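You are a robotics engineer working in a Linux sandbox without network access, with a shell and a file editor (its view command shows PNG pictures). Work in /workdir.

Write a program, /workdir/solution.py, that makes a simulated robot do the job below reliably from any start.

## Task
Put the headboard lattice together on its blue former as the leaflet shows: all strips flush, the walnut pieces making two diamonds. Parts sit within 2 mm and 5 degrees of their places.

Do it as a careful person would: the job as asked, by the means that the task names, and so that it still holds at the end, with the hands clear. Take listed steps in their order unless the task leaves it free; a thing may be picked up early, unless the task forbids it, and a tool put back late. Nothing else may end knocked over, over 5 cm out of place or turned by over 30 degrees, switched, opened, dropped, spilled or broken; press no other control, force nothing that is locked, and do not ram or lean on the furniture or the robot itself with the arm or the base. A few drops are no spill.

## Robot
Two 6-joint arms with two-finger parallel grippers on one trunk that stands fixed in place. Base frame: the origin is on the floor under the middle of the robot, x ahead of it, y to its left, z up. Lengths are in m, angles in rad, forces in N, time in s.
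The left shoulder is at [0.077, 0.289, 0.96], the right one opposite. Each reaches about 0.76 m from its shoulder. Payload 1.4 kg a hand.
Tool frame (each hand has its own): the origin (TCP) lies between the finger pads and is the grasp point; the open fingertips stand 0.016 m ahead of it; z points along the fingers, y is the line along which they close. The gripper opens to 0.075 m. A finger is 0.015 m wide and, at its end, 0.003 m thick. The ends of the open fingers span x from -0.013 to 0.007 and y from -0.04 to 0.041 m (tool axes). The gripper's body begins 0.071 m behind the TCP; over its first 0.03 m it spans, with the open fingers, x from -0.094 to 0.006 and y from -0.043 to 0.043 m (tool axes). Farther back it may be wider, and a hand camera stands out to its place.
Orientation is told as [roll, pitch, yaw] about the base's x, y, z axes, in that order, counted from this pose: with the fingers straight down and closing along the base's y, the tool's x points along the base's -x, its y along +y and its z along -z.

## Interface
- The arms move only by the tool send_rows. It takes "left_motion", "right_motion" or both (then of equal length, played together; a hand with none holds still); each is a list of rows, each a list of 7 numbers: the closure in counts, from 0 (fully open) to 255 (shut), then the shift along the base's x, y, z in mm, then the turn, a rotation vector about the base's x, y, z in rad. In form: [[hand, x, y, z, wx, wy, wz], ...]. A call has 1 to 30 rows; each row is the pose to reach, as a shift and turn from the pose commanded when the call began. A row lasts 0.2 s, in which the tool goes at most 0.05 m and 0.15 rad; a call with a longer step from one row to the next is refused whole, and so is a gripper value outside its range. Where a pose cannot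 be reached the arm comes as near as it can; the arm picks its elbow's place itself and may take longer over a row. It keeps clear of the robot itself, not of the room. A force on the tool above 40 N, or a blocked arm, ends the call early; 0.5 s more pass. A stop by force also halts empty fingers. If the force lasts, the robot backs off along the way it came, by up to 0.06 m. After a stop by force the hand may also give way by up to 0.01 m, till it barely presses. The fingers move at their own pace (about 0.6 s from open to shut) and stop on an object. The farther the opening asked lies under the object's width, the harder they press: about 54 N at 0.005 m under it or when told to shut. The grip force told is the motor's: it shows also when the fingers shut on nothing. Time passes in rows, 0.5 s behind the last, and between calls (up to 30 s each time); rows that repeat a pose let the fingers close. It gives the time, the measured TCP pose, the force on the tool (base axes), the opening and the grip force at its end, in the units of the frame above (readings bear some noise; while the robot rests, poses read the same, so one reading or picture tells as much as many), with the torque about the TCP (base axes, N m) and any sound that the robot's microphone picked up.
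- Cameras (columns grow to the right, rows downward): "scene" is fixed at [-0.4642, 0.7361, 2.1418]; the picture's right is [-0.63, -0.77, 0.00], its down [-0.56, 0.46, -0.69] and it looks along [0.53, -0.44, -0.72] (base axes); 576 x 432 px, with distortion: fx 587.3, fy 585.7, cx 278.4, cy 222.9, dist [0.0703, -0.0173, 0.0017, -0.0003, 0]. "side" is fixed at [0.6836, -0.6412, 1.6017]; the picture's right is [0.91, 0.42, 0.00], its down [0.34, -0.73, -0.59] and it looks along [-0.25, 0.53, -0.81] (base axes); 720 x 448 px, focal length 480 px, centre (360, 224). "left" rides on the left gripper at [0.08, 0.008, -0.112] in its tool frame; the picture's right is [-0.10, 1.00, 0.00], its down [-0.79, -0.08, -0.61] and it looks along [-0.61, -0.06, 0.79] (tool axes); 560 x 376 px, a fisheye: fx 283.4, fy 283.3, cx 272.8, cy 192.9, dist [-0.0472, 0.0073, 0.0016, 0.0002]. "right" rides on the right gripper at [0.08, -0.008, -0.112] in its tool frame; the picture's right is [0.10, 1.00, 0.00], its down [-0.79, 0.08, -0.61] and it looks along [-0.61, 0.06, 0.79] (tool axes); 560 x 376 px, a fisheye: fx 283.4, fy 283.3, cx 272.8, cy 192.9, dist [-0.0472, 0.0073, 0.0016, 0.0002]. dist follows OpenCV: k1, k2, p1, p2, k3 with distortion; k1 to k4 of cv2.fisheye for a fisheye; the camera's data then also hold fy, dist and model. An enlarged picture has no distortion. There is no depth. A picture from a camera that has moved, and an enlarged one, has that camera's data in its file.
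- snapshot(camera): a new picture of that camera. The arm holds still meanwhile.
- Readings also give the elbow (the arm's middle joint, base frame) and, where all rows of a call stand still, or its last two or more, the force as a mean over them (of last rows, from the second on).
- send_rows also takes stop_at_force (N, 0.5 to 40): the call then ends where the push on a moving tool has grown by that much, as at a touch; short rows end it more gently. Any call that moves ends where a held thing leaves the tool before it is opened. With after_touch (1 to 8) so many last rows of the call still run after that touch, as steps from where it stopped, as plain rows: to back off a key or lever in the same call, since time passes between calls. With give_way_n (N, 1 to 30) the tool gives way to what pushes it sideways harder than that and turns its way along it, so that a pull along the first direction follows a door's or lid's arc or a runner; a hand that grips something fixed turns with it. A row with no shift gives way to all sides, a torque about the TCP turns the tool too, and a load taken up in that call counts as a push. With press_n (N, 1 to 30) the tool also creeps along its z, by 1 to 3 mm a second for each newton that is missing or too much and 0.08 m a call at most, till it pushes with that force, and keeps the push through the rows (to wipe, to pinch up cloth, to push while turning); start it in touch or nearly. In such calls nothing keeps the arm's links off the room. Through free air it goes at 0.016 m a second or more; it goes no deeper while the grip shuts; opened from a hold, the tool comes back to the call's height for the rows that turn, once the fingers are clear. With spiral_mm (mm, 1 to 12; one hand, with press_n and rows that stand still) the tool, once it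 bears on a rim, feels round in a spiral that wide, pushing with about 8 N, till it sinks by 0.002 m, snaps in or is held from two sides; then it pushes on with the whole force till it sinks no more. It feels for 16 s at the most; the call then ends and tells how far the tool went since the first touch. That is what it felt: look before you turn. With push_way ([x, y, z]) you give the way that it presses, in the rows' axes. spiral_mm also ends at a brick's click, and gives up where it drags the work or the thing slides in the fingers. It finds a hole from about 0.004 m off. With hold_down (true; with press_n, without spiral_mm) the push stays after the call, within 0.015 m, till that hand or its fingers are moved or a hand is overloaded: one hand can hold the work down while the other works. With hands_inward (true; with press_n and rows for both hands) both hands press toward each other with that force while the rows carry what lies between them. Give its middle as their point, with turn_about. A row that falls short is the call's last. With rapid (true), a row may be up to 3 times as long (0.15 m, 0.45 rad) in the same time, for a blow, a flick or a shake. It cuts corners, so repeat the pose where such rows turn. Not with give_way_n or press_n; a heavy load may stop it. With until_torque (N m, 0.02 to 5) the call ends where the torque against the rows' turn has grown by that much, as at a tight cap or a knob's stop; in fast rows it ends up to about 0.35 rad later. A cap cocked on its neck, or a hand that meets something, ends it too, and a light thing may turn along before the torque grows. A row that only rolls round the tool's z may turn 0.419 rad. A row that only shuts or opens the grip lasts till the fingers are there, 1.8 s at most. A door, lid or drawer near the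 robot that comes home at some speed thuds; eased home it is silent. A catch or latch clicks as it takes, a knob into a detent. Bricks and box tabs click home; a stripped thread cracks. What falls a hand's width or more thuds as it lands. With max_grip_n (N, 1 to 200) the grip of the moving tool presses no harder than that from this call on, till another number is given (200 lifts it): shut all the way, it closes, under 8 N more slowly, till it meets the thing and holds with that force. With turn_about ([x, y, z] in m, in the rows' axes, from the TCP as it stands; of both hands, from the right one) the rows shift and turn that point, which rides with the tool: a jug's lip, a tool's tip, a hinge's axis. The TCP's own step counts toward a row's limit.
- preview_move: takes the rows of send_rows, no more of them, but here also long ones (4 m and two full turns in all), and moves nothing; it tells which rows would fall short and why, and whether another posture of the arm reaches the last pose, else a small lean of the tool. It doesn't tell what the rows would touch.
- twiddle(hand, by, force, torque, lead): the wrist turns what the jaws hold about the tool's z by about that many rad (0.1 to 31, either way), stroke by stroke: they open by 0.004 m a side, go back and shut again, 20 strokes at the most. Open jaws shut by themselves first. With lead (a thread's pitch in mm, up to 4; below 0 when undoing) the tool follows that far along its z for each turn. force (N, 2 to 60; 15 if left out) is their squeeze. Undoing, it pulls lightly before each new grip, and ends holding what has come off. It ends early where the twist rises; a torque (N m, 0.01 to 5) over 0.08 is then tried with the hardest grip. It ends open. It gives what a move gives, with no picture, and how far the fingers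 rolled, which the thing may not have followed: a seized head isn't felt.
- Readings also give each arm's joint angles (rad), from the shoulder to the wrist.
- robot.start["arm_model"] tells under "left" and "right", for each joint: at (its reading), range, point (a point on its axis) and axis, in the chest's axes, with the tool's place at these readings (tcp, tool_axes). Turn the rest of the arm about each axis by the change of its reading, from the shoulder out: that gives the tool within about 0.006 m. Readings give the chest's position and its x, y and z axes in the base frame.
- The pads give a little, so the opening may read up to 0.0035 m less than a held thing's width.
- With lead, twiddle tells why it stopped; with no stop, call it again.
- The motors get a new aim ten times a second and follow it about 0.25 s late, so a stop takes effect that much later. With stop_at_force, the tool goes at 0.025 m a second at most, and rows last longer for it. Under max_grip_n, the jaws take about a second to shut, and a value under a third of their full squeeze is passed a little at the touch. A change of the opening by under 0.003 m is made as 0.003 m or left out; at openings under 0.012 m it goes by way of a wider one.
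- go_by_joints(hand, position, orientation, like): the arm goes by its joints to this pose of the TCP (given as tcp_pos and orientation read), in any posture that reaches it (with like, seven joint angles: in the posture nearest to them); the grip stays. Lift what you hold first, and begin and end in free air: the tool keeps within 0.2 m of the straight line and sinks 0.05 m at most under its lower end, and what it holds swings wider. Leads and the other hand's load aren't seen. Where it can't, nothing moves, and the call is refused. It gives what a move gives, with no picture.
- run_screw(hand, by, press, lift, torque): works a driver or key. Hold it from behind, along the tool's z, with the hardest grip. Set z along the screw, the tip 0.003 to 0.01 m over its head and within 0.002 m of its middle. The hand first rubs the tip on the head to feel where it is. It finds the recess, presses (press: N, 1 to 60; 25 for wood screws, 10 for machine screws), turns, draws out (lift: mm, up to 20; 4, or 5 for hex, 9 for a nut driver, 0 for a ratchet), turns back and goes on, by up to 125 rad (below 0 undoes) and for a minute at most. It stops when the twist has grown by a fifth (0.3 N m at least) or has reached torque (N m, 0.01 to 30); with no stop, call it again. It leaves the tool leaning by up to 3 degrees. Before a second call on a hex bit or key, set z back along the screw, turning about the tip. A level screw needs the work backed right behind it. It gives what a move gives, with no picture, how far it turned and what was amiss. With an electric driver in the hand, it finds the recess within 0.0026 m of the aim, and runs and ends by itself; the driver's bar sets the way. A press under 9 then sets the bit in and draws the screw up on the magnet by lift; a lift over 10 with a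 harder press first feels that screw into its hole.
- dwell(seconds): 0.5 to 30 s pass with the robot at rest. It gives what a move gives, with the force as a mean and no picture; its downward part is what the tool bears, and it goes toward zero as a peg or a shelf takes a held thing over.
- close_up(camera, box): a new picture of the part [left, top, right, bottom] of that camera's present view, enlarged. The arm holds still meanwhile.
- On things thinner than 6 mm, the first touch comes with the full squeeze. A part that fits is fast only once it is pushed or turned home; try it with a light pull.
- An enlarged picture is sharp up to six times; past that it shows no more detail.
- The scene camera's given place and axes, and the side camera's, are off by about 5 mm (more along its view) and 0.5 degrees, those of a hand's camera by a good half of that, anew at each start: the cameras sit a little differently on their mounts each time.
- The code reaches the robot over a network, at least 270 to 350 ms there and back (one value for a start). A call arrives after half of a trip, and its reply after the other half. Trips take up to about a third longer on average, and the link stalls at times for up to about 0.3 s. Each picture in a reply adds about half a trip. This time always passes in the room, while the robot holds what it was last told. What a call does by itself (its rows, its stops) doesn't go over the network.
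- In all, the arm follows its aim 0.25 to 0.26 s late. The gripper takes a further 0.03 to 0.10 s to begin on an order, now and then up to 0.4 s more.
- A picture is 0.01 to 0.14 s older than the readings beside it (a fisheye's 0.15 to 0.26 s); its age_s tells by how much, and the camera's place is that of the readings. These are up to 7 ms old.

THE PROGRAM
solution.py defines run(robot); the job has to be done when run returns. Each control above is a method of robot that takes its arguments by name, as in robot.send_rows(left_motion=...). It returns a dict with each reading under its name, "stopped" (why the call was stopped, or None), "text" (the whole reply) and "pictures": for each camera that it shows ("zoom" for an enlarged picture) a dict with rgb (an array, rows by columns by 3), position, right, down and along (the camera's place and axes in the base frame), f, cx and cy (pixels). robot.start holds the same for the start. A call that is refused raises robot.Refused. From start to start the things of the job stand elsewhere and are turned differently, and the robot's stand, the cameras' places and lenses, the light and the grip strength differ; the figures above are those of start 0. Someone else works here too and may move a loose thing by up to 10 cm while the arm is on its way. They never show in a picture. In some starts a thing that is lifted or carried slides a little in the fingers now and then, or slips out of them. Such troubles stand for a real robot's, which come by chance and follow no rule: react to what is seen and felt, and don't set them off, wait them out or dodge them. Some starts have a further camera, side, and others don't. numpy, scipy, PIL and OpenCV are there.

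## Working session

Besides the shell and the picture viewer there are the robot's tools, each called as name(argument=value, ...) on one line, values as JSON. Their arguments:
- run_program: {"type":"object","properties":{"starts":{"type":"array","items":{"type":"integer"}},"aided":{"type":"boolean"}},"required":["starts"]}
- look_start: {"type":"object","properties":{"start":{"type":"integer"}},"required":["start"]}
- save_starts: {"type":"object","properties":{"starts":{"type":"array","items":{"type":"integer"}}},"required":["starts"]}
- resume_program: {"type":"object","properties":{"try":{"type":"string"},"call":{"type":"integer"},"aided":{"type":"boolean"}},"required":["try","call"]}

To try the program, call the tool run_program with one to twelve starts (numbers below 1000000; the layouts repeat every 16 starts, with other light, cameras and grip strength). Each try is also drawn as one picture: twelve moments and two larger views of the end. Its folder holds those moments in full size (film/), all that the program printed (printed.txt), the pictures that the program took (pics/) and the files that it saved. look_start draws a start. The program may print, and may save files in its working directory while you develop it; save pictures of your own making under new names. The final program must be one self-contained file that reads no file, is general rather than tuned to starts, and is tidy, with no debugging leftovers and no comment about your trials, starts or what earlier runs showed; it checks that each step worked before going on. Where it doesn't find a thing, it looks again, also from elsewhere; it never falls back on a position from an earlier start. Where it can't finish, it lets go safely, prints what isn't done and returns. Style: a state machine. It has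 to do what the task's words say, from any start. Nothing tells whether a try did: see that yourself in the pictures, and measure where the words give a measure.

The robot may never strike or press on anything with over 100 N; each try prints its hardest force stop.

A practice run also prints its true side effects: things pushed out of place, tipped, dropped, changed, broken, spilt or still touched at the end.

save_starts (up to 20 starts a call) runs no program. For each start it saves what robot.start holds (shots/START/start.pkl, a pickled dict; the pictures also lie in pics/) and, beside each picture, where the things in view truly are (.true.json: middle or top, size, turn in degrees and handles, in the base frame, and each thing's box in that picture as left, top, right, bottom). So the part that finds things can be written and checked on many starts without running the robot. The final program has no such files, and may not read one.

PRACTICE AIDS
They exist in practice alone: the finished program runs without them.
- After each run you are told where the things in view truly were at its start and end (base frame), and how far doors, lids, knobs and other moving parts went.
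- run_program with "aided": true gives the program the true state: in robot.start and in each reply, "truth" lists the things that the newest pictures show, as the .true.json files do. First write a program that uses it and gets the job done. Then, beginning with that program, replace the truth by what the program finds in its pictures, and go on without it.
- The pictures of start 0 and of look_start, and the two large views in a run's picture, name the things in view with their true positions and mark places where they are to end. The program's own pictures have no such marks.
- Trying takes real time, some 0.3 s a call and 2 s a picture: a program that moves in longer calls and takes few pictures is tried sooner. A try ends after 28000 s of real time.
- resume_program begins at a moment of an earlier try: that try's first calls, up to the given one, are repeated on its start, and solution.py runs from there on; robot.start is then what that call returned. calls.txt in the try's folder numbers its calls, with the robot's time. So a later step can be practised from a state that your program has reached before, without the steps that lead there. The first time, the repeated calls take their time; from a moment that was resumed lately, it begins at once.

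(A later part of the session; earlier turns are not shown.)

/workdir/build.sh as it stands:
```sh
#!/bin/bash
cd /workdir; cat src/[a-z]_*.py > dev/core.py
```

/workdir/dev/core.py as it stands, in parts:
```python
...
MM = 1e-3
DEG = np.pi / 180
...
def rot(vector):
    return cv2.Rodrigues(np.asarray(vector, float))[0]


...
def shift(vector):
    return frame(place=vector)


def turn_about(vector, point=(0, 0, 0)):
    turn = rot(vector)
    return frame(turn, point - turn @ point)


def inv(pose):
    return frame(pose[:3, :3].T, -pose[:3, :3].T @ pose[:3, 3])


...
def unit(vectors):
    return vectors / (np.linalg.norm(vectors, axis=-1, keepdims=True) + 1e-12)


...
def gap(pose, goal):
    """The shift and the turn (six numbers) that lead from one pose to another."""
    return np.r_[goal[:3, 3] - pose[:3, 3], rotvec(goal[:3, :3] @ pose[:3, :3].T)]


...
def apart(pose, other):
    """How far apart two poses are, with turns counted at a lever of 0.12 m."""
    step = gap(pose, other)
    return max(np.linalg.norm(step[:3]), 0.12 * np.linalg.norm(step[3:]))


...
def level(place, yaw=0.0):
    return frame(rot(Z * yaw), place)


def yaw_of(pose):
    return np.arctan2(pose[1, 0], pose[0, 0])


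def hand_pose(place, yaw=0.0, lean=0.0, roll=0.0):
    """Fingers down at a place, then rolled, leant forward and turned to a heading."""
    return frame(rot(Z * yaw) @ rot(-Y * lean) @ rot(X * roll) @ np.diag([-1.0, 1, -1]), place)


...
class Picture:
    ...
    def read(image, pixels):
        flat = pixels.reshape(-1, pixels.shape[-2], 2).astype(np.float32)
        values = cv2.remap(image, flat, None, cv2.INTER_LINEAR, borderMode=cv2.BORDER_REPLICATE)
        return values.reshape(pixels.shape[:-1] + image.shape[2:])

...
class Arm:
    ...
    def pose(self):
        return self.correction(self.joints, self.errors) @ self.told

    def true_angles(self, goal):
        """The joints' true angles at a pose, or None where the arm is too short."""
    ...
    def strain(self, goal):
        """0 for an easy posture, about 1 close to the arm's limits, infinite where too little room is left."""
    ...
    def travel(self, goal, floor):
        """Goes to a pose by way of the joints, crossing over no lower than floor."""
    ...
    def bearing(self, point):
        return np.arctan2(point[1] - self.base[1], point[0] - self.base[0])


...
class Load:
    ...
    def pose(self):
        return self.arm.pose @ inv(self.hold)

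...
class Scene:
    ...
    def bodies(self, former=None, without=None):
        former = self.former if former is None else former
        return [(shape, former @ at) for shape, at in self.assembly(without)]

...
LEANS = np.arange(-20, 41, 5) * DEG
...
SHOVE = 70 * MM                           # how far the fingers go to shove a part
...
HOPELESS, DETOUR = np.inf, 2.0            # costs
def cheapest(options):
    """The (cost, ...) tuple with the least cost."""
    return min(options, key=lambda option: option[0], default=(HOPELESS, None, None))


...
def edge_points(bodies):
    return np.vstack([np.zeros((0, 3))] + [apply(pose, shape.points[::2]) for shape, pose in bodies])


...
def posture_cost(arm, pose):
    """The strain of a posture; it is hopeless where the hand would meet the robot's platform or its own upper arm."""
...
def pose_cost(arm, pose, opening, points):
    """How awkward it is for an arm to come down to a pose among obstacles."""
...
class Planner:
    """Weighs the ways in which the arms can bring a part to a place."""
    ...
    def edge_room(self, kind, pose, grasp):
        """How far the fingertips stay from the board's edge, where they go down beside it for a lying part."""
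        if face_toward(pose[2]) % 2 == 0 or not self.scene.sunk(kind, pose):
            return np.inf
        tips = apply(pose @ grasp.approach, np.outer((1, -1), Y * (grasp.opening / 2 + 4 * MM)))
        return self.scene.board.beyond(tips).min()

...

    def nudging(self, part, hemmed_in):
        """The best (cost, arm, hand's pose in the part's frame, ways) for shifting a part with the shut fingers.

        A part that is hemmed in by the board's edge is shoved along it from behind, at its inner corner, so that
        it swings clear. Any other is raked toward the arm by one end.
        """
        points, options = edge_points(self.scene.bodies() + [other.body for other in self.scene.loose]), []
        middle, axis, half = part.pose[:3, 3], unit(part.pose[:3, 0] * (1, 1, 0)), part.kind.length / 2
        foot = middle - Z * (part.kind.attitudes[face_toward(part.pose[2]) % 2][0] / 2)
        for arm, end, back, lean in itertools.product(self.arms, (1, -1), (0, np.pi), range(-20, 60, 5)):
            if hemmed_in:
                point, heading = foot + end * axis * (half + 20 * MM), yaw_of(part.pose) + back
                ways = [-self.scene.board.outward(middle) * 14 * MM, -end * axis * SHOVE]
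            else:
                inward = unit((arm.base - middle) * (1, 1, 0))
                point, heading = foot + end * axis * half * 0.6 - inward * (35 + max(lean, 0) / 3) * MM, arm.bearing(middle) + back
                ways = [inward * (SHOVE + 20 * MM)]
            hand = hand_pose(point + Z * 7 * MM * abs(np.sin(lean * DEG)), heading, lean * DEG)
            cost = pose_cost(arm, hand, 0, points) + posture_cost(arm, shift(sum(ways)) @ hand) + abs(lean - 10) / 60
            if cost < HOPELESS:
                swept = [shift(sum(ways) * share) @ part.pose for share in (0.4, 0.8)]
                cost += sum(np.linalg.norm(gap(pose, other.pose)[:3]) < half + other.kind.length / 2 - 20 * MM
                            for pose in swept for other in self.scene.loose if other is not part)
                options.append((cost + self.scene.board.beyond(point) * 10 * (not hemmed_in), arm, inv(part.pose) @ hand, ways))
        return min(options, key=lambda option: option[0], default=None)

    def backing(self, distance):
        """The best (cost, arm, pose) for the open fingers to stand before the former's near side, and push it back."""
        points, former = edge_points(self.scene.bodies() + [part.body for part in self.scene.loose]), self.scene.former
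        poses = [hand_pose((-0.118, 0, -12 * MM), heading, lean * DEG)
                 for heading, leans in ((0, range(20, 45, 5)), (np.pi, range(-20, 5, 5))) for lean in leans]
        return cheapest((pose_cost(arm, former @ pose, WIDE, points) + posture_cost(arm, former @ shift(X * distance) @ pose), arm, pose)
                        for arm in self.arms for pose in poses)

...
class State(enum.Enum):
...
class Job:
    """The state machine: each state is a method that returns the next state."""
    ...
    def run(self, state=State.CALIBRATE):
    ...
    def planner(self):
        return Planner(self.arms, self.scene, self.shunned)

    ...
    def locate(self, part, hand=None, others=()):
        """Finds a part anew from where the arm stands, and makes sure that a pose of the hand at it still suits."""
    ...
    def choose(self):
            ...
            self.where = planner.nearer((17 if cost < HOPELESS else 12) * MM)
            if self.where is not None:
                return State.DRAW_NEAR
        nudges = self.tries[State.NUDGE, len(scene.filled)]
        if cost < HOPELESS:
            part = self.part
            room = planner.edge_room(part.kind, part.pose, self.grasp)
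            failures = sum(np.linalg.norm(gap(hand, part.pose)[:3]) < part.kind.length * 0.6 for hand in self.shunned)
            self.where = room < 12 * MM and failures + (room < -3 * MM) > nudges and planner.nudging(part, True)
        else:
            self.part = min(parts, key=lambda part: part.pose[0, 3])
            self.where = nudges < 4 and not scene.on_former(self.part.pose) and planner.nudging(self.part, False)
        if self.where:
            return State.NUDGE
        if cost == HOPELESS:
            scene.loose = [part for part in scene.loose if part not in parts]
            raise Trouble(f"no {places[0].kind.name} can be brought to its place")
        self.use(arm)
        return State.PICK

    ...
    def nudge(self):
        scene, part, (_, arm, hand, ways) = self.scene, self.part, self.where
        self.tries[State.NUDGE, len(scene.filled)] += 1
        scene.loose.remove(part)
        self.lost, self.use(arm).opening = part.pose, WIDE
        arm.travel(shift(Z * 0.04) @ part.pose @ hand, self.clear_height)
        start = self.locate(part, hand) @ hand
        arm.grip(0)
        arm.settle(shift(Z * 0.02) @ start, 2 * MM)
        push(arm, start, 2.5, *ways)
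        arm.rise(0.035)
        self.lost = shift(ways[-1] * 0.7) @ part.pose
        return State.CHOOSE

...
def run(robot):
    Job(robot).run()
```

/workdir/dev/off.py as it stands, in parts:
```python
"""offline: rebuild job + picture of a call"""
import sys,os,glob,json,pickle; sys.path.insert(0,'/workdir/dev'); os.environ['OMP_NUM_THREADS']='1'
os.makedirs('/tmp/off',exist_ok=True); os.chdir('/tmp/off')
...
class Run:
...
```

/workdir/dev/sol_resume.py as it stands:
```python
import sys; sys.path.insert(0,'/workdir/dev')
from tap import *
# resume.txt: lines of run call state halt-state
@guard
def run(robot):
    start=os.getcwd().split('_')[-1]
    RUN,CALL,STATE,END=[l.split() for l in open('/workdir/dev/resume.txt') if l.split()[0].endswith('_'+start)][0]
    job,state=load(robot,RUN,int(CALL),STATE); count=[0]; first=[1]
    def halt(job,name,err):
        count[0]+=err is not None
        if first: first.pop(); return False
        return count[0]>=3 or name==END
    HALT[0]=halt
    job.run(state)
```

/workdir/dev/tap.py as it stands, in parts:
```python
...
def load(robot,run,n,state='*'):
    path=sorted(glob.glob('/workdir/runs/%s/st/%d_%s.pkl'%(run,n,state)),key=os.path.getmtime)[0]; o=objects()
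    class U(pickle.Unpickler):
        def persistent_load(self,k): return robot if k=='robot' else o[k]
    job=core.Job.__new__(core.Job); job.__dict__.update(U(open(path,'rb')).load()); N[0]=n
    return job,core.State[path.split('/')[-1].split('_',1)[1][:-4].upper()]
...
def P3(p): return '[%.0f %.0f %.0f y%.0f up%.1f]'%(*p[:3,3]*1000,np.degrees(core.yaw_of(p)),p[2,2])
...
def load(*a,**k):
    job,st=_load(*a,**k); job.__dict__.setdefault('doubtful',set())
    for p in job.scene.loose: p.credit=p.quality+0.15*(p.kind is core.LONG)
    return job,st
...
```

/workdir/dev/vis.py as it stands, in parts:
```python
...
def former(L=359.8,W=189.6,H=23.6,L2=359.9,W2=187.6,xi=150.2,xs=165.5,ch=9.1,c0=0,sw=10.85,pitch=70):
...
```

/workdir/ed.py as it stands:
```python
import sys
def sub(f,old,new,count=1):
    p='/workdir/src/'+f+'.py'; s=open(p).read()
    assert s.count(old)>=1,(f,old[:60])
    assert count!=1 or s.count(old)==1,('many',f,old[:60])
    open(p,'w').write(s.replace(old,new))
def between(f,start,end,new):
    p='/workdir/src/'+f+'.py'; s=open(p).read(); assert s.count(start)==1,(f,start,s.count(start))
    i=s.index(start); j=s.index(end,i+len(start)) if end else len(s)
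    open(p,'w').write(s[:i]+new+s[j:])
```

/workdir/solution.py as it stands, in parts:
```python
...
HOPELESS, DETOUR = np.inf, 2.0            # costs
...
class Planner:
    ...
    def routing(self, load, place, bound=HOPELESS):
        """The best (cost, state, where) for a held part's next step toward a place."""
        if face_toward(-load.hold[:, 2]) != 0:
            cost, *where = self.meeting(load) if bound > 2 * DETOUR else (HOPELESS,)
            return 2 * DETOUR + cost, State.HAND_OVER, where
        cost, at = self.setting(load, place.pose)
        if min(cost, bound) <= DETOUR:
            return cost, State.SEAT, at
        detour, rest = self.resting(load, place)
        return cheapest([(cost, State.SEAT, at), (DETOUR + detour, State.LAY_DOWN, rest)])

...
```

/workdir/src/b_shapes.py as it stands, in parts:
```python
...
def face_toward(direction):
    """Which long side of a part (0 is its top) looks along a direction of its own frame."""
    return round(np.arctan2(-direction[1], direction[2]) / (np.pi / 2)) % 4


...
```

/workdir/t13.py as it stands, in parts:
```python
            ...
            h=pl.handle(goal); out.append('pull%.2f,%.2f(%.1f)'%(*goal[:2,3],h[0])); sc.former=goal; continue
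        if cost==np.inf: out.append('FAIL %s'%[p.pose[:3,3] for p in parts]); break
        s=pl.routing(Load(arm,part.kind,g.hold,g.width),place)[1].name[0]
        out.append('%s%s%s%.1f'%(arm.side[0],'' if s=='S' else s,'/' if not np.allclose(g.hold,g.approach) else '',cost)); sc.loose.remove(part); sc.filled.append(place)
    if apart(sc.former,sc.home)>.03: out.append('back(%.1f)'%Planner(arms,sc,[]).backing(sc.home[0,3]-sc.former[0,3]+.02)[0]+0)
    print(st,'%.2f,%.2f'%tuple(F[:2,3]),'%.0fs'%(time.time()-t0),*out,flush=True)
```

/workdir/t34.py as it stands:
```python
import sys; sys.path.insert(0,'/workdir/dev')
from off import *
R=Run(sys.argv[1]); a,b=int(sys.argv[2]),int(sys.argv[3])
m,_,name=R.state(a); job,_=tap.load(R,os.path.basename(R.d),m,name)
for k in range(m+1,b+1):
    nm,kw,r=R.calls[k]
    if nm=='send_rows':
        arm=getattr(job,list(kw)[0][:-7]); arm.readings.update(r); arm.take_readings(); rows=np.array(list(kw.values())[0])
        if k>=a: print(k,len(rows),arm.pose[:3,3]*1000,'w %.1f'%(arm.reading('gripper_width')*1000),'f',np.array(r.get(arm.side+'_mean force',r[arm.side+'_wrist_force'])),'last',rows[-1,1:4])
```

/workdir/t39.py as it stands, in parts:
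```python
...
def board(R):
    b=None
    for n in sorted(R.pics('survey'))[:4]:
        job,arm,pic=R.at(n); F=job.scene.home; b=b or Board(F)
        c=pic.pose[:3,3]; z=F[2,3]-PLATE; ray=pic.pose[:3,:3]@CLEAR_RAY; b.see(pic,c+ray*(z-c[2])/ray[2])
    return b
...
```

```bash
cd /workdir; python - <<'EOF'
s=open('t13.py').read()
i=s.index("    if apart(sc.former,sc.home)>.03"); j=s.index("    print(st")
s=s[:i]+"""    if apart(sc.former,sc.home)>.03:
        c,a,h=Planner(arms,sc,[]).backing(sc.home[0,3]-sc.former[0,3]+.02); out.append('back(%.1f %s %s)'%(c,a and a.side,h[:3,2].round(1)))
"""+s[j:]
s=s.replace("out.append('FAIL %s'%[p.pose[:3,3] for p in parts]); break","n=pl.nudging(parts[0],False); out.append('FAIL %s %s'%([p.pose[:3,3] for p in parts],n and (n[0],n[1].side,(parts[0].pose@n[2])[:3,2:].T.round(2)))); break")
open('t13.py','w').write(s)
EOF
(python t13.py 0 1 2 3 4 5 6 7 & python t13.py 8 9 10 11 12 13 14 15; wait) 2>&1 | cut -c1-260
```

```text
0 0.56,0.00 15s l0.4 l0.3 r1.4 l0.2 pull0.47,0.02(0.2) l0.1 l0.1 l0.1 l1.4 r0.0 r0.0 r0.3 rL2.1 r0.1 r0.3 r1.5 rL2.5 back(0.0 left [ 0.3  0.  -0.9])
8 0.56,0.00 24s l0.4 l0.3 r1.4 pull0.50,0.00(0.4) l0.2 l0.1 l0.2 l0.1 lL2.2 r0.0 r0.0 r0.4 rL2.2 r0.0 r0.5 rL/3.5 rH4.7 back(0.0 left [ 0.3  0.  -0.9])
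1 0.61,0.00 20s l0.7 l0.7 pull0.53,0.00(0.5) l0.3 pull0.47,0.01(0.4) l0.1 l0.1 l0.1 l0.1 l0.4 r0.0 r0.1 r0.3 r1.4 r0.7 r1.1 r1.8 rH7.7 back(0.0 left [ 0.4  0.  -0.9])
9 0.56,-0.10 23s r0.3 r0.1 r0.1 pull0.49,-0.10(0.4) l0.4 l0.1 l0.3 lL2.2 lL2.2 r0.0 r0.0 r0.0 r0.0 r0.0 r/1.2 rL/3.9 rH6.5 back(0.0 left [ 0.6  0.  -0.8])
2 0.46,-0.10 17s r0.1 r0.1 r0.1 r0.1 l0.1 l0.3 lL2.1 lL2.1 r0.0 r0.0 r0.0 r0.0 r0.0 r1.1 rL2.2 rH5.1
10 0.46,-0.05 12s r0.1 r0.0 r0.1 l0.1 l0.1 l0.3 lL2.1 lL2.2 r0.0 r0.0 r0.0 r0.1 r0.0 r0.1 rL2.2 rL3.7
3 0.51,-0.05 8s r0.2 r0.1 r0.0 l0.2 l0.1 l0.3 lL2.2 lL2.2 r0.0 r0.0 r0.4 r0.1 r0.1 r0.3 r0.5 rL2.4
11 0.61,-0.05 7s r0.5 r0.3 pull0.54,-0.05(0.5) rL2.3 pull0.47,-0.05(0.4) l0.1 l0.1 l0.3 l0.4 lL2.2 r0.0 r0.0 r0.0 r0.0 r0.1 r0.1 r0.1 rL2.7 back(0.0 left [ 0.6  0.  -0.8])
4 0.61,-0.10 8s r0.5 r0.3 pull0.53,-0.10(0.4) r0.2 l0.4 pull0.47,-0.10(0.4) l0.3 l0.3 lL2.1 lL2.1 r0.0 r0.0 r0.0 r0.1 r0.1 r0.0 r/1.9 rL/4.2 back(0.0 right [ 0.3  0.  -0.9])
5 0.51,-0.15 7s r0.2 r0.1 r0.0 r0.1 r0.2 l0.3 lL2.3 lL2.2 r0.0 r0.0 r0.0 r0.1 r0.1 r0.6 r0.9 rL3.5
12 0.61,0.05 11s l0.5 l0.3 pull0.53,0.06(0.5) l0.2 pull0.47,0.06(0.4) l0.1 l0.1 l0.1 l0.1 l0.2 r0.0 r0.0 r0.5 rL2.2 r0.3 r0.6 l/3.2 rL/3.5 back(0.0 left [ 0.3  0.  -0.9])
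6 0.56,0.05 14s l0.3 l0.1 l0.1 pull0.47,0.05(0.4) l0.1 l0.1 l0.1 l0.1 l0.2 r0.0 r0.1 r0.5 rL2.1 r0.0 r0.5 rL2.2 rL/3.2 back(0.0 left [ 0.3  0.  -0.9])
7 0.51,0.00 15s l0.3 l0.1 l0.1 l0.1 l0.1 l0.3 l0.1 lL2.2 r0.0 r0.0 r0.5 rL2.2 r0.1 r0.6 rL2.5 rL/3.6
13 0.56,-0.10 47s r0.3 r0.1 r0.1 pull0.47,-0.10(0.4) l0.3 l0.1 l0.3 lL2.1 lL2.1 r0.0 r0.0 r0.0 r0.0 r0.4 r1.8 rH8.4 rH/8.5 back(0.0 left [ 0.6  0.  -0.8])
14 0.56,-0.10 7s r0.3 r0.1 r0.1 pull0.47,-0.10(0.4) l0.3 l0.1 l0.3 lL2.1 lL2.1 r0.0 r0.0 r0.0 r0.1 r0.0 r0.1 r0.0 rL2.5 back(0.0 left [ 0.6  0.  -0.8])
15 0.51,-0.10 7s r0.1 r0.0 r0.0 r0.2 l0.1 l0.3 lL2.2 lL2.2 r0.0 r0.0 r0.0 r0.0 r0.0 r0.1 r0.2 rL3.7
```

```bash
cd /workdir; cat > /tmp/e4.py <<'EOF'
import sys; sys.path.insert(0,'/workdir')
from ed import *
sub('a_geom','''def hand_pose(place''','''def levelled(pose):
    return level(pose[:3, 3], yaw_of(pose))


def hand_pose(place''')
sub('h_plan','arm, inv(part.pose) @ hand, ways))','arm, inv(levelled(part.pose)) @ hand, ways))')
sub('h_plan',"hand's pose in the part's frame, ways)","hand's pose in the part's levelled frame, ways)")
sub('i_job','arm.travel(shift(Z * 0.04) @ part.pose @ hand, self.clear_height)\n        start = self.locate(part, hand) @ hand','arm.travel(shift(Z * 0.04) @ levelled(part.pose) @ hand, self.clear_height)\n        start = levelled(self.locate(part)) @ hand')
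EOF
python /tmp/e4.py; ./build.sh; python - <<'EOF'
s=open('/workdir/dev/tap.py').read()
s=s.replace("""        def persistent_load(self,k)""","""        def find_class(self,m,n):
            if (m,n)==('core','State'): return lambda v: next((s for s in core.State if s.value==v),v)
            return super().find_class(m,n)
        def persistent_load(self,k)""")
open('/workdir/dev/tap.py','w').write(s)
EOF
cat > t43.py <<'EOF'
import sys; sys.path.insert(0,'/workdir/dev')
from off import *
np.set_printoptions(precision=2)
for r,n in (('039_start45',409),('039_start40',582),('039_start41',409),('033_start17',470),('039_start45',594)):
    R=Run('/workdir/runs/'+r); job,_=tap.load(R,r,n,'choose'); job.use=lambda a:a
    import time; t=time.time()
    try: st=job.choose()
    except Trouble as e: st=e
    print(r,st,[P3(p.pose) for p in job.scene.loose],'%.1fs'%(time.time()-t))
    if st is State.PICK: print('   room',job.planner().edge_room(job.part.kind,job.part.pose,job.grasp)*1000,job.grasp.hold[0,3])
    if st is State.NUDGE: c,a,h,w=job.where; print('  ',c,a.side,(levelled(job.part.pose)@h)[:3,2:].T,w)
EOF
python t43.py
```

```text
Traceback (most recent call last):
  File "/workdir/t43.py", line 7, in <module>
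    try: st=job.choose()
            ~~~~~~~~~~^^
  File "/workdir/dev/tap.py", line 68, in <lambda>
    old=getattr(owner,name); setattr(owner,name,lambda *a,**k: fn(old,*a,**k))
                                                               ~~^^^^^^^^^^^^
  File "/workdir/dev/tap.py", line 79, in fn
    save(job,name); t=time.process_time()
    ~~~~^^^^^^^^^^
  File "/workdir/dev/tap.py", line 57, in save
    with open('st/%d_%s.pkl'%(N[0],state),'wb') as f: P(f).dump(job.__dict__)
                                                      ~~~~~~~~~^^^^^^^^^^^^^^
_pickle.PicklingError: Can't pickle <function <lambda> at 0x7fa89e2272e0>: attribute lookup <lambda> on __main__ failed
```

```bash
cd /workdir; sed -i 's/; job.use=lambda a:a/; Job.use=lambda s,a:a/' t43.py; python t43.py
```

```text
039_start45 State.NUDGE ['[666 -448 743 y69 up0.0]', '[511 -467 742 y0 up-0.0]'] 36.8s
   0.0013172551194356712 right [[ 0.17  0.   -0.98]
 [ 0.45 -0.47  0.74]] [array([-0.  ,  0.01,  0.  ]), array([ 0.07,  0.  , -0.  ])]
039_start40 State.PUSH_BACK [] 0.0s
039_start41 State.NUDGE ['[741 -389 745 y-39 up1.0]', '[448 -461 741 y-1 up0.0]'] 42.7s
   0.0 right [[ 0.17 -0.   -0.98]
 [ 0.51 -0.46  0.74]] [array([-0.  ,  0.01,  0.  ]), array([-0.07,  0.  ,  0.  ])]
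033_start17 State.NUDGE ['[500 -365 741 y-3 up-0.0]'] 10.6s
   0.0 right [[ 0.17 -0.01 -0.98]
 [ 0.44 -0.36  0.74]] [array([-0.  ,  0.01,  0.  ]), array([ 0.07, -0.  ,  0.  ])]Traceback (most recent call last):
  File "/workdir/dev/tap.py", line 82, in fn
    try: r=old(job)
           ~~~^^^^^
  File "/workdir/dev/core.py", line 1826, in choose
    raise Trouble(f"no {places[0].kind.name} can be brought to its place")
core.Trouble: no walnut piece can be brought to its place

During handling of the above exception, another exception occurred:

Traceback (most recent call last):
  File "/workdir/t43.py", line 7, in <module>
    try: st=job.choose()
            ~~~~~~~~~~^^
  File "/workdir/dev/tap.py", line 68, in <lambda>
    old=getattr(owner,name); setattr(owner,name,lambda *a,**k: fn(old,*a,**k))
                                                               ~~^^^^^^^^^^^^
  File "/workdir/dev/tap.py", line 83, in fn
    except (core.Trouble,job.robot.Refused) as e:
                         ^^^^^^^^^^^^^^^^^
AttributeError: 'Run' object has no attribute 'Refused'
```

```bash
cd /workdir; cat > t43.py <<'EOF'
import sys; sys.path.insert(0,'/workdir/dev')
from off import *
np.set_printoptions(precision=2)
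r,n='039_start45',594
R=Run('/workdir/runs/'+r); job,_=tap.load(R,r,n,'choose'); pl=job.planner(); part=job.scene.loose[0]; print(P3(part.pose),len(job.scene.loose)); arm=job.right
print(pl.nudging(part,False))
middle=part.pose[:3,3]; inward=unit((arm.base-middle)*(1,1,0))
for d in (0,.02,.035,.05):
  for lean in range(20,65,5):
    h=hand_pose(middle-inward*d+part.pose[:3,0]*0.025,arm.bearing(middle),lean*DEG); a=arm.true_angles(h)
    print(d,lean,None if a is None else (a-arm.errors[:6]),'%.2f'%arm.strain(h),'%.2f'%arm.strain(shift(Z*.03)@h),'cam %.3f'%(h[:3,:3]@arm.told_mount[:3,3])[2]) if a is not None else 0
EOF
python t43.py
```

```text
[677 -462 733 y80 up-0.0] 1
None
0 35 [-0.23  1.39  0.57  0.62  1.58  0.08] 0.89 inf cam 0.059
0 40 [-0.23  1.26  0.89  0.35  1.59  0.08] 0.17 0.18 cam 0.047
0 45 [-0.23  1.19  1.09  0.13  1.59  0.08] 0.01 0.01 cam 0.034
0 50 [-0.22  1.15  1.24 -0.06  1.59  0.07] 0.00 0.00 cam 0.021
0 55 [-0.22  1.13  1.36 -0.25  1.6   0.07] 0.00 0.00 cam 0.008
0 60 [-0.22  1.12  1.45 -0.43  1.6   0.07] 0.00 0.00 cam -0.005
0.02 40 [-0.23  1.41  0.57  0.51  1.59  0.08] 0.87 0.94 cam 0.047
0.02 45 [-0.23  1.29  0.88  0.24  1.59  0.08] 0.18 0.19 cam 0.034
0.02 50 [-0.23  1.23  1.06  0.03  1.59  0.07] 0.01 0.01 cam 0.021
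0.02 55 [-0.23  1.2   1.2  -0.17  1.6   0.07] 0.00 0.00 cam 0.008
0.02 60 [-0.22  1.19  1.31 -0.35  1.6   0.07] 0.00 0.00 cam -0.005
0.035 45 [-0.23  1.4   0.65  0.36  1.59  0.07] 0.64 0.65 cam 0.034
0.035 50 [-0.23  1.3   0.91  0.11  1.59  0.07] 0.15 0.14 cam 0.021
0.035 55 [-0.23  1.26  1.07 -0.09  1.6   0.07] 0.01 0.01 cam 0.008
0.035 60 [-0.23  1.24  1.19 -0.28  1.6   0.07] 0.00 0.00 cam -0.005
0.05 50 [-0.23  1.4   0.7   0.22  1.59  0.07] 0.53 0.50 cam 0.021
0.05 55 [-0.23  1.33  0.91 -0.01  1.59  0.07] 0.14 0.11 cam 0.008
0.05 60 [-0.23  1.3   1.06 -0.21  1.6   0.07] 0.02 0.01 cam -0.005
```

```bash
cd /workdir; cat > /tmp/e5.py <<'EOF'
import sys; sys.path.insert(0,'/workdir')
from ed import *
between('h_plan','    def nudging(self','    def backing(self','''    def nudging(self, part, strokes):
        """The best (cost, arm, hand's pose in the part's levelled frame, ways) among strokes of the shut fingers."""
        others = [other for other in self.scene.loose if other is not part]
        points, options = edge_points(self.scene.bodies() + [part.body] + [other.body for other in others]), []
        foot = part.pose[:3, 3] - Z * part.kind.attitudes[face_toward(part.pose[2]) % 2][0] / 2
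        for arm in self.arms:
            for cost, hand, ways in strokes(part, arm):
                hand = shift(foot + Z * 7 * MM * abs(hand[2, 0])) @ hand
                cost += pose_cost(arm, hand, 0, points) + posture_cost(arm, shift(sum(ways)) @ hand)
                cost += sum(np.linalg.norm(gap(shift(sum(ways) * share) @ part.pose, other.pose)[:3]) < part.kind.length * 0.75
                            for share in (0.4, 0.8) for other in others)
                options.append((cost, arm, inv(levelled(part.pose)) @ hand, ways))
        best = cheapest(options)
        return best if best[0] < HOPELESS else None

    def shoves(self, part, _):
        """A part beside the board's edge is shoved along it by its inner corner, so that it swings clear."""
        inward = -self.scene.board.outward(part.pose[:3, 3])
        for end, back, lean in itertools.product((1, -1), (0, np.pi), LEANS):
            axis = end * levelled(part.pose)[:3, 0]
            hand = hand_pose(axis * (part.kind.length / 2 + 20 * MM), yaw_of(part.pose) + back, lean)
            yield abs(lean - 10 * DEG), hand, [inward * 14 * MM, -axis * SHOVE]

    def rakes(self, part, arm):
        """A far part is raked toward the arm by one end, so that it also turns to suit."""
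        middle, bearing = part.pose[:3, 3], arm.bearing(part.pose[:3, 3])
        outward = rot(Z * bearing) @ X
        for end, beyond, twist, lean in itertools.product((1, -1), (25, 35), (0, 90, -90), range(10, 55, 5)):
            point = end * levelled(part.pose)[:3, 0] * part.kind.length * 0.3 + outward * beyond * MM
            hand = hand_pose(point, bearing, lean * DEG) @ turn_about(Z * twist * DEG)
            yield lean / 60 - beyond / 50 + 10 * self.scene.board.beyond(middle + point), hand, [-outward * (SHOVE + beyond * MM)]

''')
sub('i_job','planner.nudging(part, True)','planner.nudging(part, planner.shoves)')
sub('i_job','planner.nudging(self.part, False)','planner.nudging(self.part, planner.rakes)')
EOF
python /tmp/e5.py; ./build.sh; sed -i 's/pl.nudging(parts\[0\],False)/pl.nudging(parts[0],pl.rakes)/' t13.py; cat > t43.py <<'EOF'
import sys; sys.path.insert(0,'/workdir/dev')
from off import *
np.set_printoptions(precision=2)
r,n='039_start45',594
R=Run('/workdir/runs/'+r); job,_=tap.load(R,r,n,'choose'); pl=job.planner(); part=job.scene.loose[0]; print(P3(part.pose),len(job.scene.loose)); arm=job.right
c,a,h,w=pl.nudging(part,pl.rakes); print(c,a.side,'\n',levelled(part.pose)@h,w)
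import cProfile,pstats
job,_=tap.load(R,r,409,'choose'); Job.use=lambda s,a:a
cProfile.run('job.choose()','/tmp/p'); pstats.Stats('/tmp/p').sort_stats('cumtime').print_stats(16)
EOF
python t43.py | cut -c1-130
```

```text
[677 -462 733 y80 up-0.0] 1
0.6569723873611424 right 
 [[ 0.25  0.68  0.68  0.71]
 [ 0.97 -0.18 -0.18 -0.5 ]
 [-0.    0.71 -0.71  0.73]
 [ 0.    0.    0.    1.  ]] [array([-0.1 ,  0.03, -0.  ])]
Mon Dec 28 00:44:17 2026    /tmp/p

         23162483 function calls (23156281 primitive calls) in 45.121 seconds

   Ordered by: cumulative time
   List reduced from 269 to 16 due to restriction <16>

   ncalls  tottime  percall  cumtime  percall filename:lineno(function)
        1    0.000    0.000   45.121   45.121 {built-in method builtins.exec}
        1    0.000    0.000   45.121   45.121 <string>:1(<module>)
        1    0.000    0.000   45.121   45.121 /workdir/dev/tap.py:68(<lambda>)
        1    0.000    0.000   45.121   45.121 /workdir/dev/tap.py:78(fn)
        1    0.000    0.000   45.002   45.002 /workdir/dev/core.py:1797(choose)
        1    0.000    0.000   44.888   44.888 /workdir/dev/core.py:1521(choice)
    40/16    0.004    0.000   44.888    2.806 /workdir/dev/core.py:1433(fetching)
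       80    0.000    0.000   44.277    0.553 /workdir/dev/core.py:1529(<lambda>)
   450/80    0.004    0.000   44.277    0.553 /workdir/dev/core.py:1510(routing)
       74    0.066    0.001   44.276    0.598 /workdir/dev/core.py:1472(meeting)
    41232    0.227    0.000   21.876    0.001 /workdir/dev/core.py:1376(posture_cost)
    21323    2.568    0.000   20.095    0.001 /workdir/dev/core.py:1367(clearance)
     9775    0.008    0.000   18.582    0.002 /workdir/dev/core.py:1486(<genexpr>)
     7066    0.158    0.000   18.574    0.003 /workdir/dev/core.py:1497(trysts)
   342940   15.691    0.000   15.691    0.000 {method 'reduce' of 'numpy.ufunc' objects}
    21618    0.019    0.000   13.612    0.001 {method 'max' of 'numpy.ndarray' objects}
```

```bash
cd /workdir; python - <<'EOF'
from ed import *
sub('h_plan','if bound > 2 * DETOUR else','if bound > 2.5 * DETOUR else')
EOF
./build.sh; cp dev/sol_resume.py solution.py; cat > dev/resume.txt <<'EOF'
039_start45 409 choose finish
039_start40 582 choose inspect
039_start41 409 choose finish
033_start17 470 choose finish
EOF
sed -i 's/return count\[0\]>=3 or name==END/return count[0]>=5 or name==END/' dev/sol_resume.py solution.py
```

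```text
(no output)
```

resume_program(try="039_start45", call=409)

```text
start 45: the program ran to its end; ended at 1558 s after 207 calls; force stops 0; side effects: none; picture: runs/041_start45/film.png
truly, at the start (base frame, m): long lattice strip middle [0.359, -0.309, 0.749], turned 89.0 degrees; long lattice strip middle [0.391, -0.1, 0.749], turned -90.0 degrees; long lattice strip middle [0.432, -0.1, 0.749], turned -90.0 degrees; short lattice strip middle [0.5, 0.116, 0.749], turned -90.0 degrees; short lattice strip middle [0.5, 0.156, 0.749], turned -90.0 degrees; short lattice strip middle [0.5, 0.196, 0.749], turned -90.0 degrees; short lattice strip middle [0.53, 0.241, 0.749], turned -88.0 degrees; short lattice strip middle [0.5, 0.276, 0.749], turned -90.0 degrees; walnut diagonal middle [0.44, -0.316, 0.749], turned 0.0 degrees; walnut diagonal middle [0.506, -0.348, 0.749], turned -169.0 degrees; walnut diagonal middle [0.43, -0.419, 0.749], turned -174.0 degrees; walnut diagonal middle [0.51, -0.472, 0.734], turned 2.0 degrees; walnut diagonal middle [0.584, -0.375, 0.749], turned -78.0 degrees; walnut diagonal middle [0.653, -0.351, 0.749], turned 136.0 degrees; walnut diagonal middle [0.66, -0.46, 0.743], turned 81.0 degrees; walnut diagonal middle [0.56, -0.436, 0.749], turned 0.0 degrees
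truly, at the end (base frame, m): long lattice strip middle [0.63, -0.096, 0.774], turned 91.0 degrees; long lattice strip middle [0.49, -0.099, 0.774], turned -89.0 degrees; long lattice strip middle [0.56, -0.098, 0.774], turned -89.0 degrees; short lattice strip middle [0.561, -0.167, 0.774], turned -89.0 degrees; short lattice strip middle [0.558, -0.028, 0.774], turned -89.0 degrees; short lattice strip middle [0.557, 0.042, 0.774], turned -89.0 degrees; short lattice strip middle [0.559, -0.098, 0.774], turned -89.0 degrees; short lattice strip middle [0.562, -0.237, 0.774], turned -89.0 degrees; walnut diagonal middle [0.526, -0.203, 0.774], turned -45.0 degrees; walnut diagonal middle [0.525, -0.133, 0.774], turned -134.0 degrees; walnut diagonal middle [0.524, -0.064, 0.774], turned 136.0 degrees; walnut diagonal middle [0.595, -0.132, 0.774], turned -44.0 degrees; walnut diagonal middle [0.596, -0.202, 0.774], turned 47.0 degrees; walnut diagonal middle [0.593, -0.062, 0.774], turned -133.0 degrees; walnut diagonal middle [0.592, 0.008, 0.774], turned -45.0 degrees; walnut diagonal middle [0.522, 0.006, 0.774], turned 47.0 degrees
Could not nudge a part to where it can be taken: the walnut piece is not where it was
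```

```bash
cd /workdir; d=$(ls -d runs/* | tail -1); echo $d; cut -c1-150 $d/out.txt | grep -v " place "
```

```text
runs/041_start45
#409 NUDGE right t0
#411  part  q 0.71 2.1 3.7 -3.4 | -0.4 -2.5 -0.8 
#431 SURVEY right t1063
#433  found walnut piece 1.0s [579 -478 738 y-11 up0.0]0.84 [669 -467 739 y69 up0.0]0.65
#433 CHOOSE 5.4s walnut piece [579 -478 738 y-11 up0.0] along 26 dir [ 0.6  0.8 -0. ]
#433 PICK right t1068
#435  part  q 0.91 3.1 3.3 -0.7 | -1.0 -0.6 -1.0 
#437  part  q 0.86 0.2 0.2 1.1 | -0.4 -0.1 -0.0 
#441  took  w 18.7 -0.2 0.0 0.1 | 0.0 -0.1 0.0
#443 HAND_OVER right t1092
#446  part  q 0.74 -1.6 -5.4 -3.3 | -0.5 0.1 -2.4 
#448  part  q 0.58 1.0 0.5 -2.1 | 0.4 2.3 1.6 
#451  took  w 7.0 -0.3 0.0 0.8 | 0.0 -0.1 0.0
#455 LAY_DOWN left t1124 walnut piece at x 35, y -35
#462 CHOOSE 0.4s walnut piece [487 -46 792 y-44 up1.0] along 9 dir [ 0.4  0.  -0.9]
#462 PICK right t1149
#464  part  q 0.78 -0.7 3.0 2.5 | 0.1 0.0 0.1 
#466  part  q 0.80 -0.0 0.1 -0.2 | -0.3 -0.1 -0.1 
#470  took  w 7.0 2.3 0.0 1.2 | 0.0 -0.0 0.0
#472 SEAT right t1167 walnut piece at x 35, y -35
#474  look  x-11.3 A -3.9  45.8 B -6.0  47.0 r -0.3  q 0.53 0.81 dF [ 1.5 -2.6  2.7] dH 0.2 -0.1 0.2 | 0.0 0.3 0.0
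#477  play  x-10.4 A  2.4  18.8 B  0.2  17.9 r  0.4  f  1.0  1.9  2.8
#478  play  x -9.2 A  2.2  15.4 B -0.2  21.0 r -2.3  f -0.4 -1.8  3.1
#479  play  x  3.5 A -1.2  13.7 B -3.8  19.1 r -3.0  f -2.1 -2.3  0.6
#480  play  x  1.8 A -1.1   2.3 B -0.9   2.6 r  0.1  f  0.4  1.2  0.4
#481  play  x -0.1 A -0.6   0.9 B -1.0   1.0 r -0.0  f  0.5 -0.5  3.1
#483 CHECK right t1200
#485 NUDGE right t1201
#487  part  q 0.29 -3.8 2.0 -0.3 | -1.1 -1.9 -2.8 REJECTED
#487 TROUBLE in nudge : the walnut piece is not where it was
#487 RECOVER right t1208
#488 SURVEY right t1211
#490  found walnut piece 0.9s [670 -457 740 y77 up-0.0]0.62 [680 -463 732 y81 up-0.0]0.72
#490 NUDGE right t1216
#492  part  q 0.67 4.3 1.3 3.8 | 1.6 -7.2 3.5 
#503 SURVEY right t1257
#505  found walnut piece 0.9s [590 -447 739 y81 up-0.0]0.86
#505 CHOOSE 5.8s walnut piece [590 -447 739 y81 up-0.0] along 9 dir [-0.6  0.8 -0.3]
#505 PICK right t1263
#507  part  q 0.92 -5.1 -2.8 -1.7 | -1.2 0.2 0.2 
#510  part  q 0.81 -3.8 -0.4 -0.6 | -0.1 0.4 -0.1 
#514  took  w 18.7 -5.3 -0.0 5.0 | 0.0 -1.7 0.0
#516 HAND_OVER right t1288
#521  part  q 0.69 9.3 -3.0 2.2 | 0.6 0.1 -3.9 
#524  part  q 0.66 -1.6 0.1 -1.4 | 0.4 -0.6 -0.1 
#527  took  w 7.1 -0.9 0.0 -0.5 | -156.0 0.0 89.8
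#531 LAY_DOWN left t1327 walnut piece at x 35, y 105
#538 CHOOSE 0.3s walnut piece [488 -45 794 y-43 up1.0] along 0 dir [ 0.5  0.  -0.9]
#538 PICK left t1347
#540  part  q 0.72 2.0 -1.1 -3.7 | -0.2 0.7 -0.1 
#542  part  q 0.62 1.8 -0.9 -1.2 | -0.1 -0.9 0.0 
#546  took  w 7.0 1.3 0.0 1.1 | 0.0 0.1 0.0
#548 SEAT left t1362 walnut piece at x 35, y 105
#550  look  x-13.0 A  0.0  53.5 B -1.9  55.0 r -0.4  q 0.27 0.65 dF [ 0.2 -1.2 -2. ] dH -0.1 -0.0 0.4 | 0.1 0.1 -0.2
#553  play  x-10.6 A  0.5  19.6 B -1.6  18.9 r  0.3  f -0.0  0.5  2.5
#554  play  x-13.2 A  0.4  15.6 B -1.3  22.1 r -1.8  f  0.6  0.3  2.5
#555  play  x -2.1 A -0.2  14.1 B -1.8  21.2 r -2.3  f -2.5 -0.4  2.5
#556  play  x -0.2 A  0.5   5.9 B  0.9   7.0 r -0.1  f  1.0  1.5  0.8
#557  play  x -1.3 A  0.5   0.7 B  0.7   0.9 r  0.5  f  0.9  0.4  2.2
#560 CHECK left t1398
#562 PUSH_BACK left t1400
  former [565 -94 762 y2 up1.0]
#580 INSPECT left t1438
#584 INSPECT right t1452
#586 INSPECT right t1457
#588 INSPECT right t1461
#590 INSPECT right t1467
#592 INSPECT right t1470
#595 INSPECT left t1484
#598 INSPECT right t1497
#600 INSPECT right t1501
#602 INSPECT right t1506
#604 INSPECT right t1509
#607 INSPECT left t1521
#610 INSPECT right t1532
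#613 INSPECT left t1545
```

```bash
cd /workdir; ls runs | tail -3; head -3 solution.py; grep -n "def recover" -A 16 src/i_job.py; python t34.py 039:39 452 464 2>&1 | cut -c1-170 | tail -16
```

```text
040_start48
040_start51
041_start45
import sys; sys.path.insert(0,'/workdir/dev')
from tap import *
# resume.txt: lines of run call state halt-state
416:    def recover(self):
417-        if self.load and not self.load.held:
418-            self.lost, self.load = self.load.pose, None
419-        for arm in self.arms:
420-            if not (self.load and self.load.arm is arm):
421-                if arm.opening == 0:
422-                    arm.grip(opening_for(arm.reading("gripper_width")))
423-                if arm.pose[2, 3] < self.clear_height - 0.02 or self.load and apart(arm.pose, self.load.arm.pose) < 0.25:
424-                    arm.glide(arm.pose @ shift(-Z * 0.04), 6 * MM)
425-        if self.load:
426-            arm = self.use(self.load.arm)
427-            arm.rise(self.clear_height - 0.02 - arm.pose[2, 3])
428-        return State.ROUTE if self.load else State.CHOOSE if self.calibrated else State.CALIBRATE
429-
430-    def finish(self):
431-        if self.load and self.load.held:
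432-            self.where = self.planner().setting_aside(self.load)
452 2 [ 528.9 -107.1  810. ] w 75.0 f [ 1.8  0.5 -0.4] last [0. 0. 0.]
454 30 [ 565.  -249.8  846.2] w 23.7 f [-2.2 -1.3  0.7] last [  46.6 -137.7   25.6]
455 5 [ 574.9 -251.3  790.9] w 23.7 f [ 0.3 -0.9  1. ] last [ 10.7   0.1 -56.7]
457 5 [ 582.2 -259.5  768.2] w 23.7 f [-6.4 -0.8  0. ] last [  6.8  -8.2 -21.3]
458 2 [ 584.  -259.4  771.3] w 23.7 f [-0.7  0.5  0. ] last [-0.6 -0.2  2.4]
460 8 [ 586.3 -248.6  753.5] w 23.7 f [-4.1 -0.8  1.8] last [-4.5 20.7 33.9]
461 8 [ 587.3 -240.8  754.6] w 23.7 f [5.9 1.1 0. ] last [-5.1 20.8 33.8]
462 8 [ 577.5 -223.8  747.3] w 23.7 f [-13.4  -4.9  -2.6] last [-5.6 21.5 33.3]
463 30 [ 586.6 -221.3  757. ] w 23.7 f [-5.5 -1.9 -1.9] last [-284.3  -48.9   33.7]
464 8 [ 600.3 -209.9  800.1] w 23.7 f [-5.2 -2.5  0.3] last [-6.4 21.3 33.2]
```

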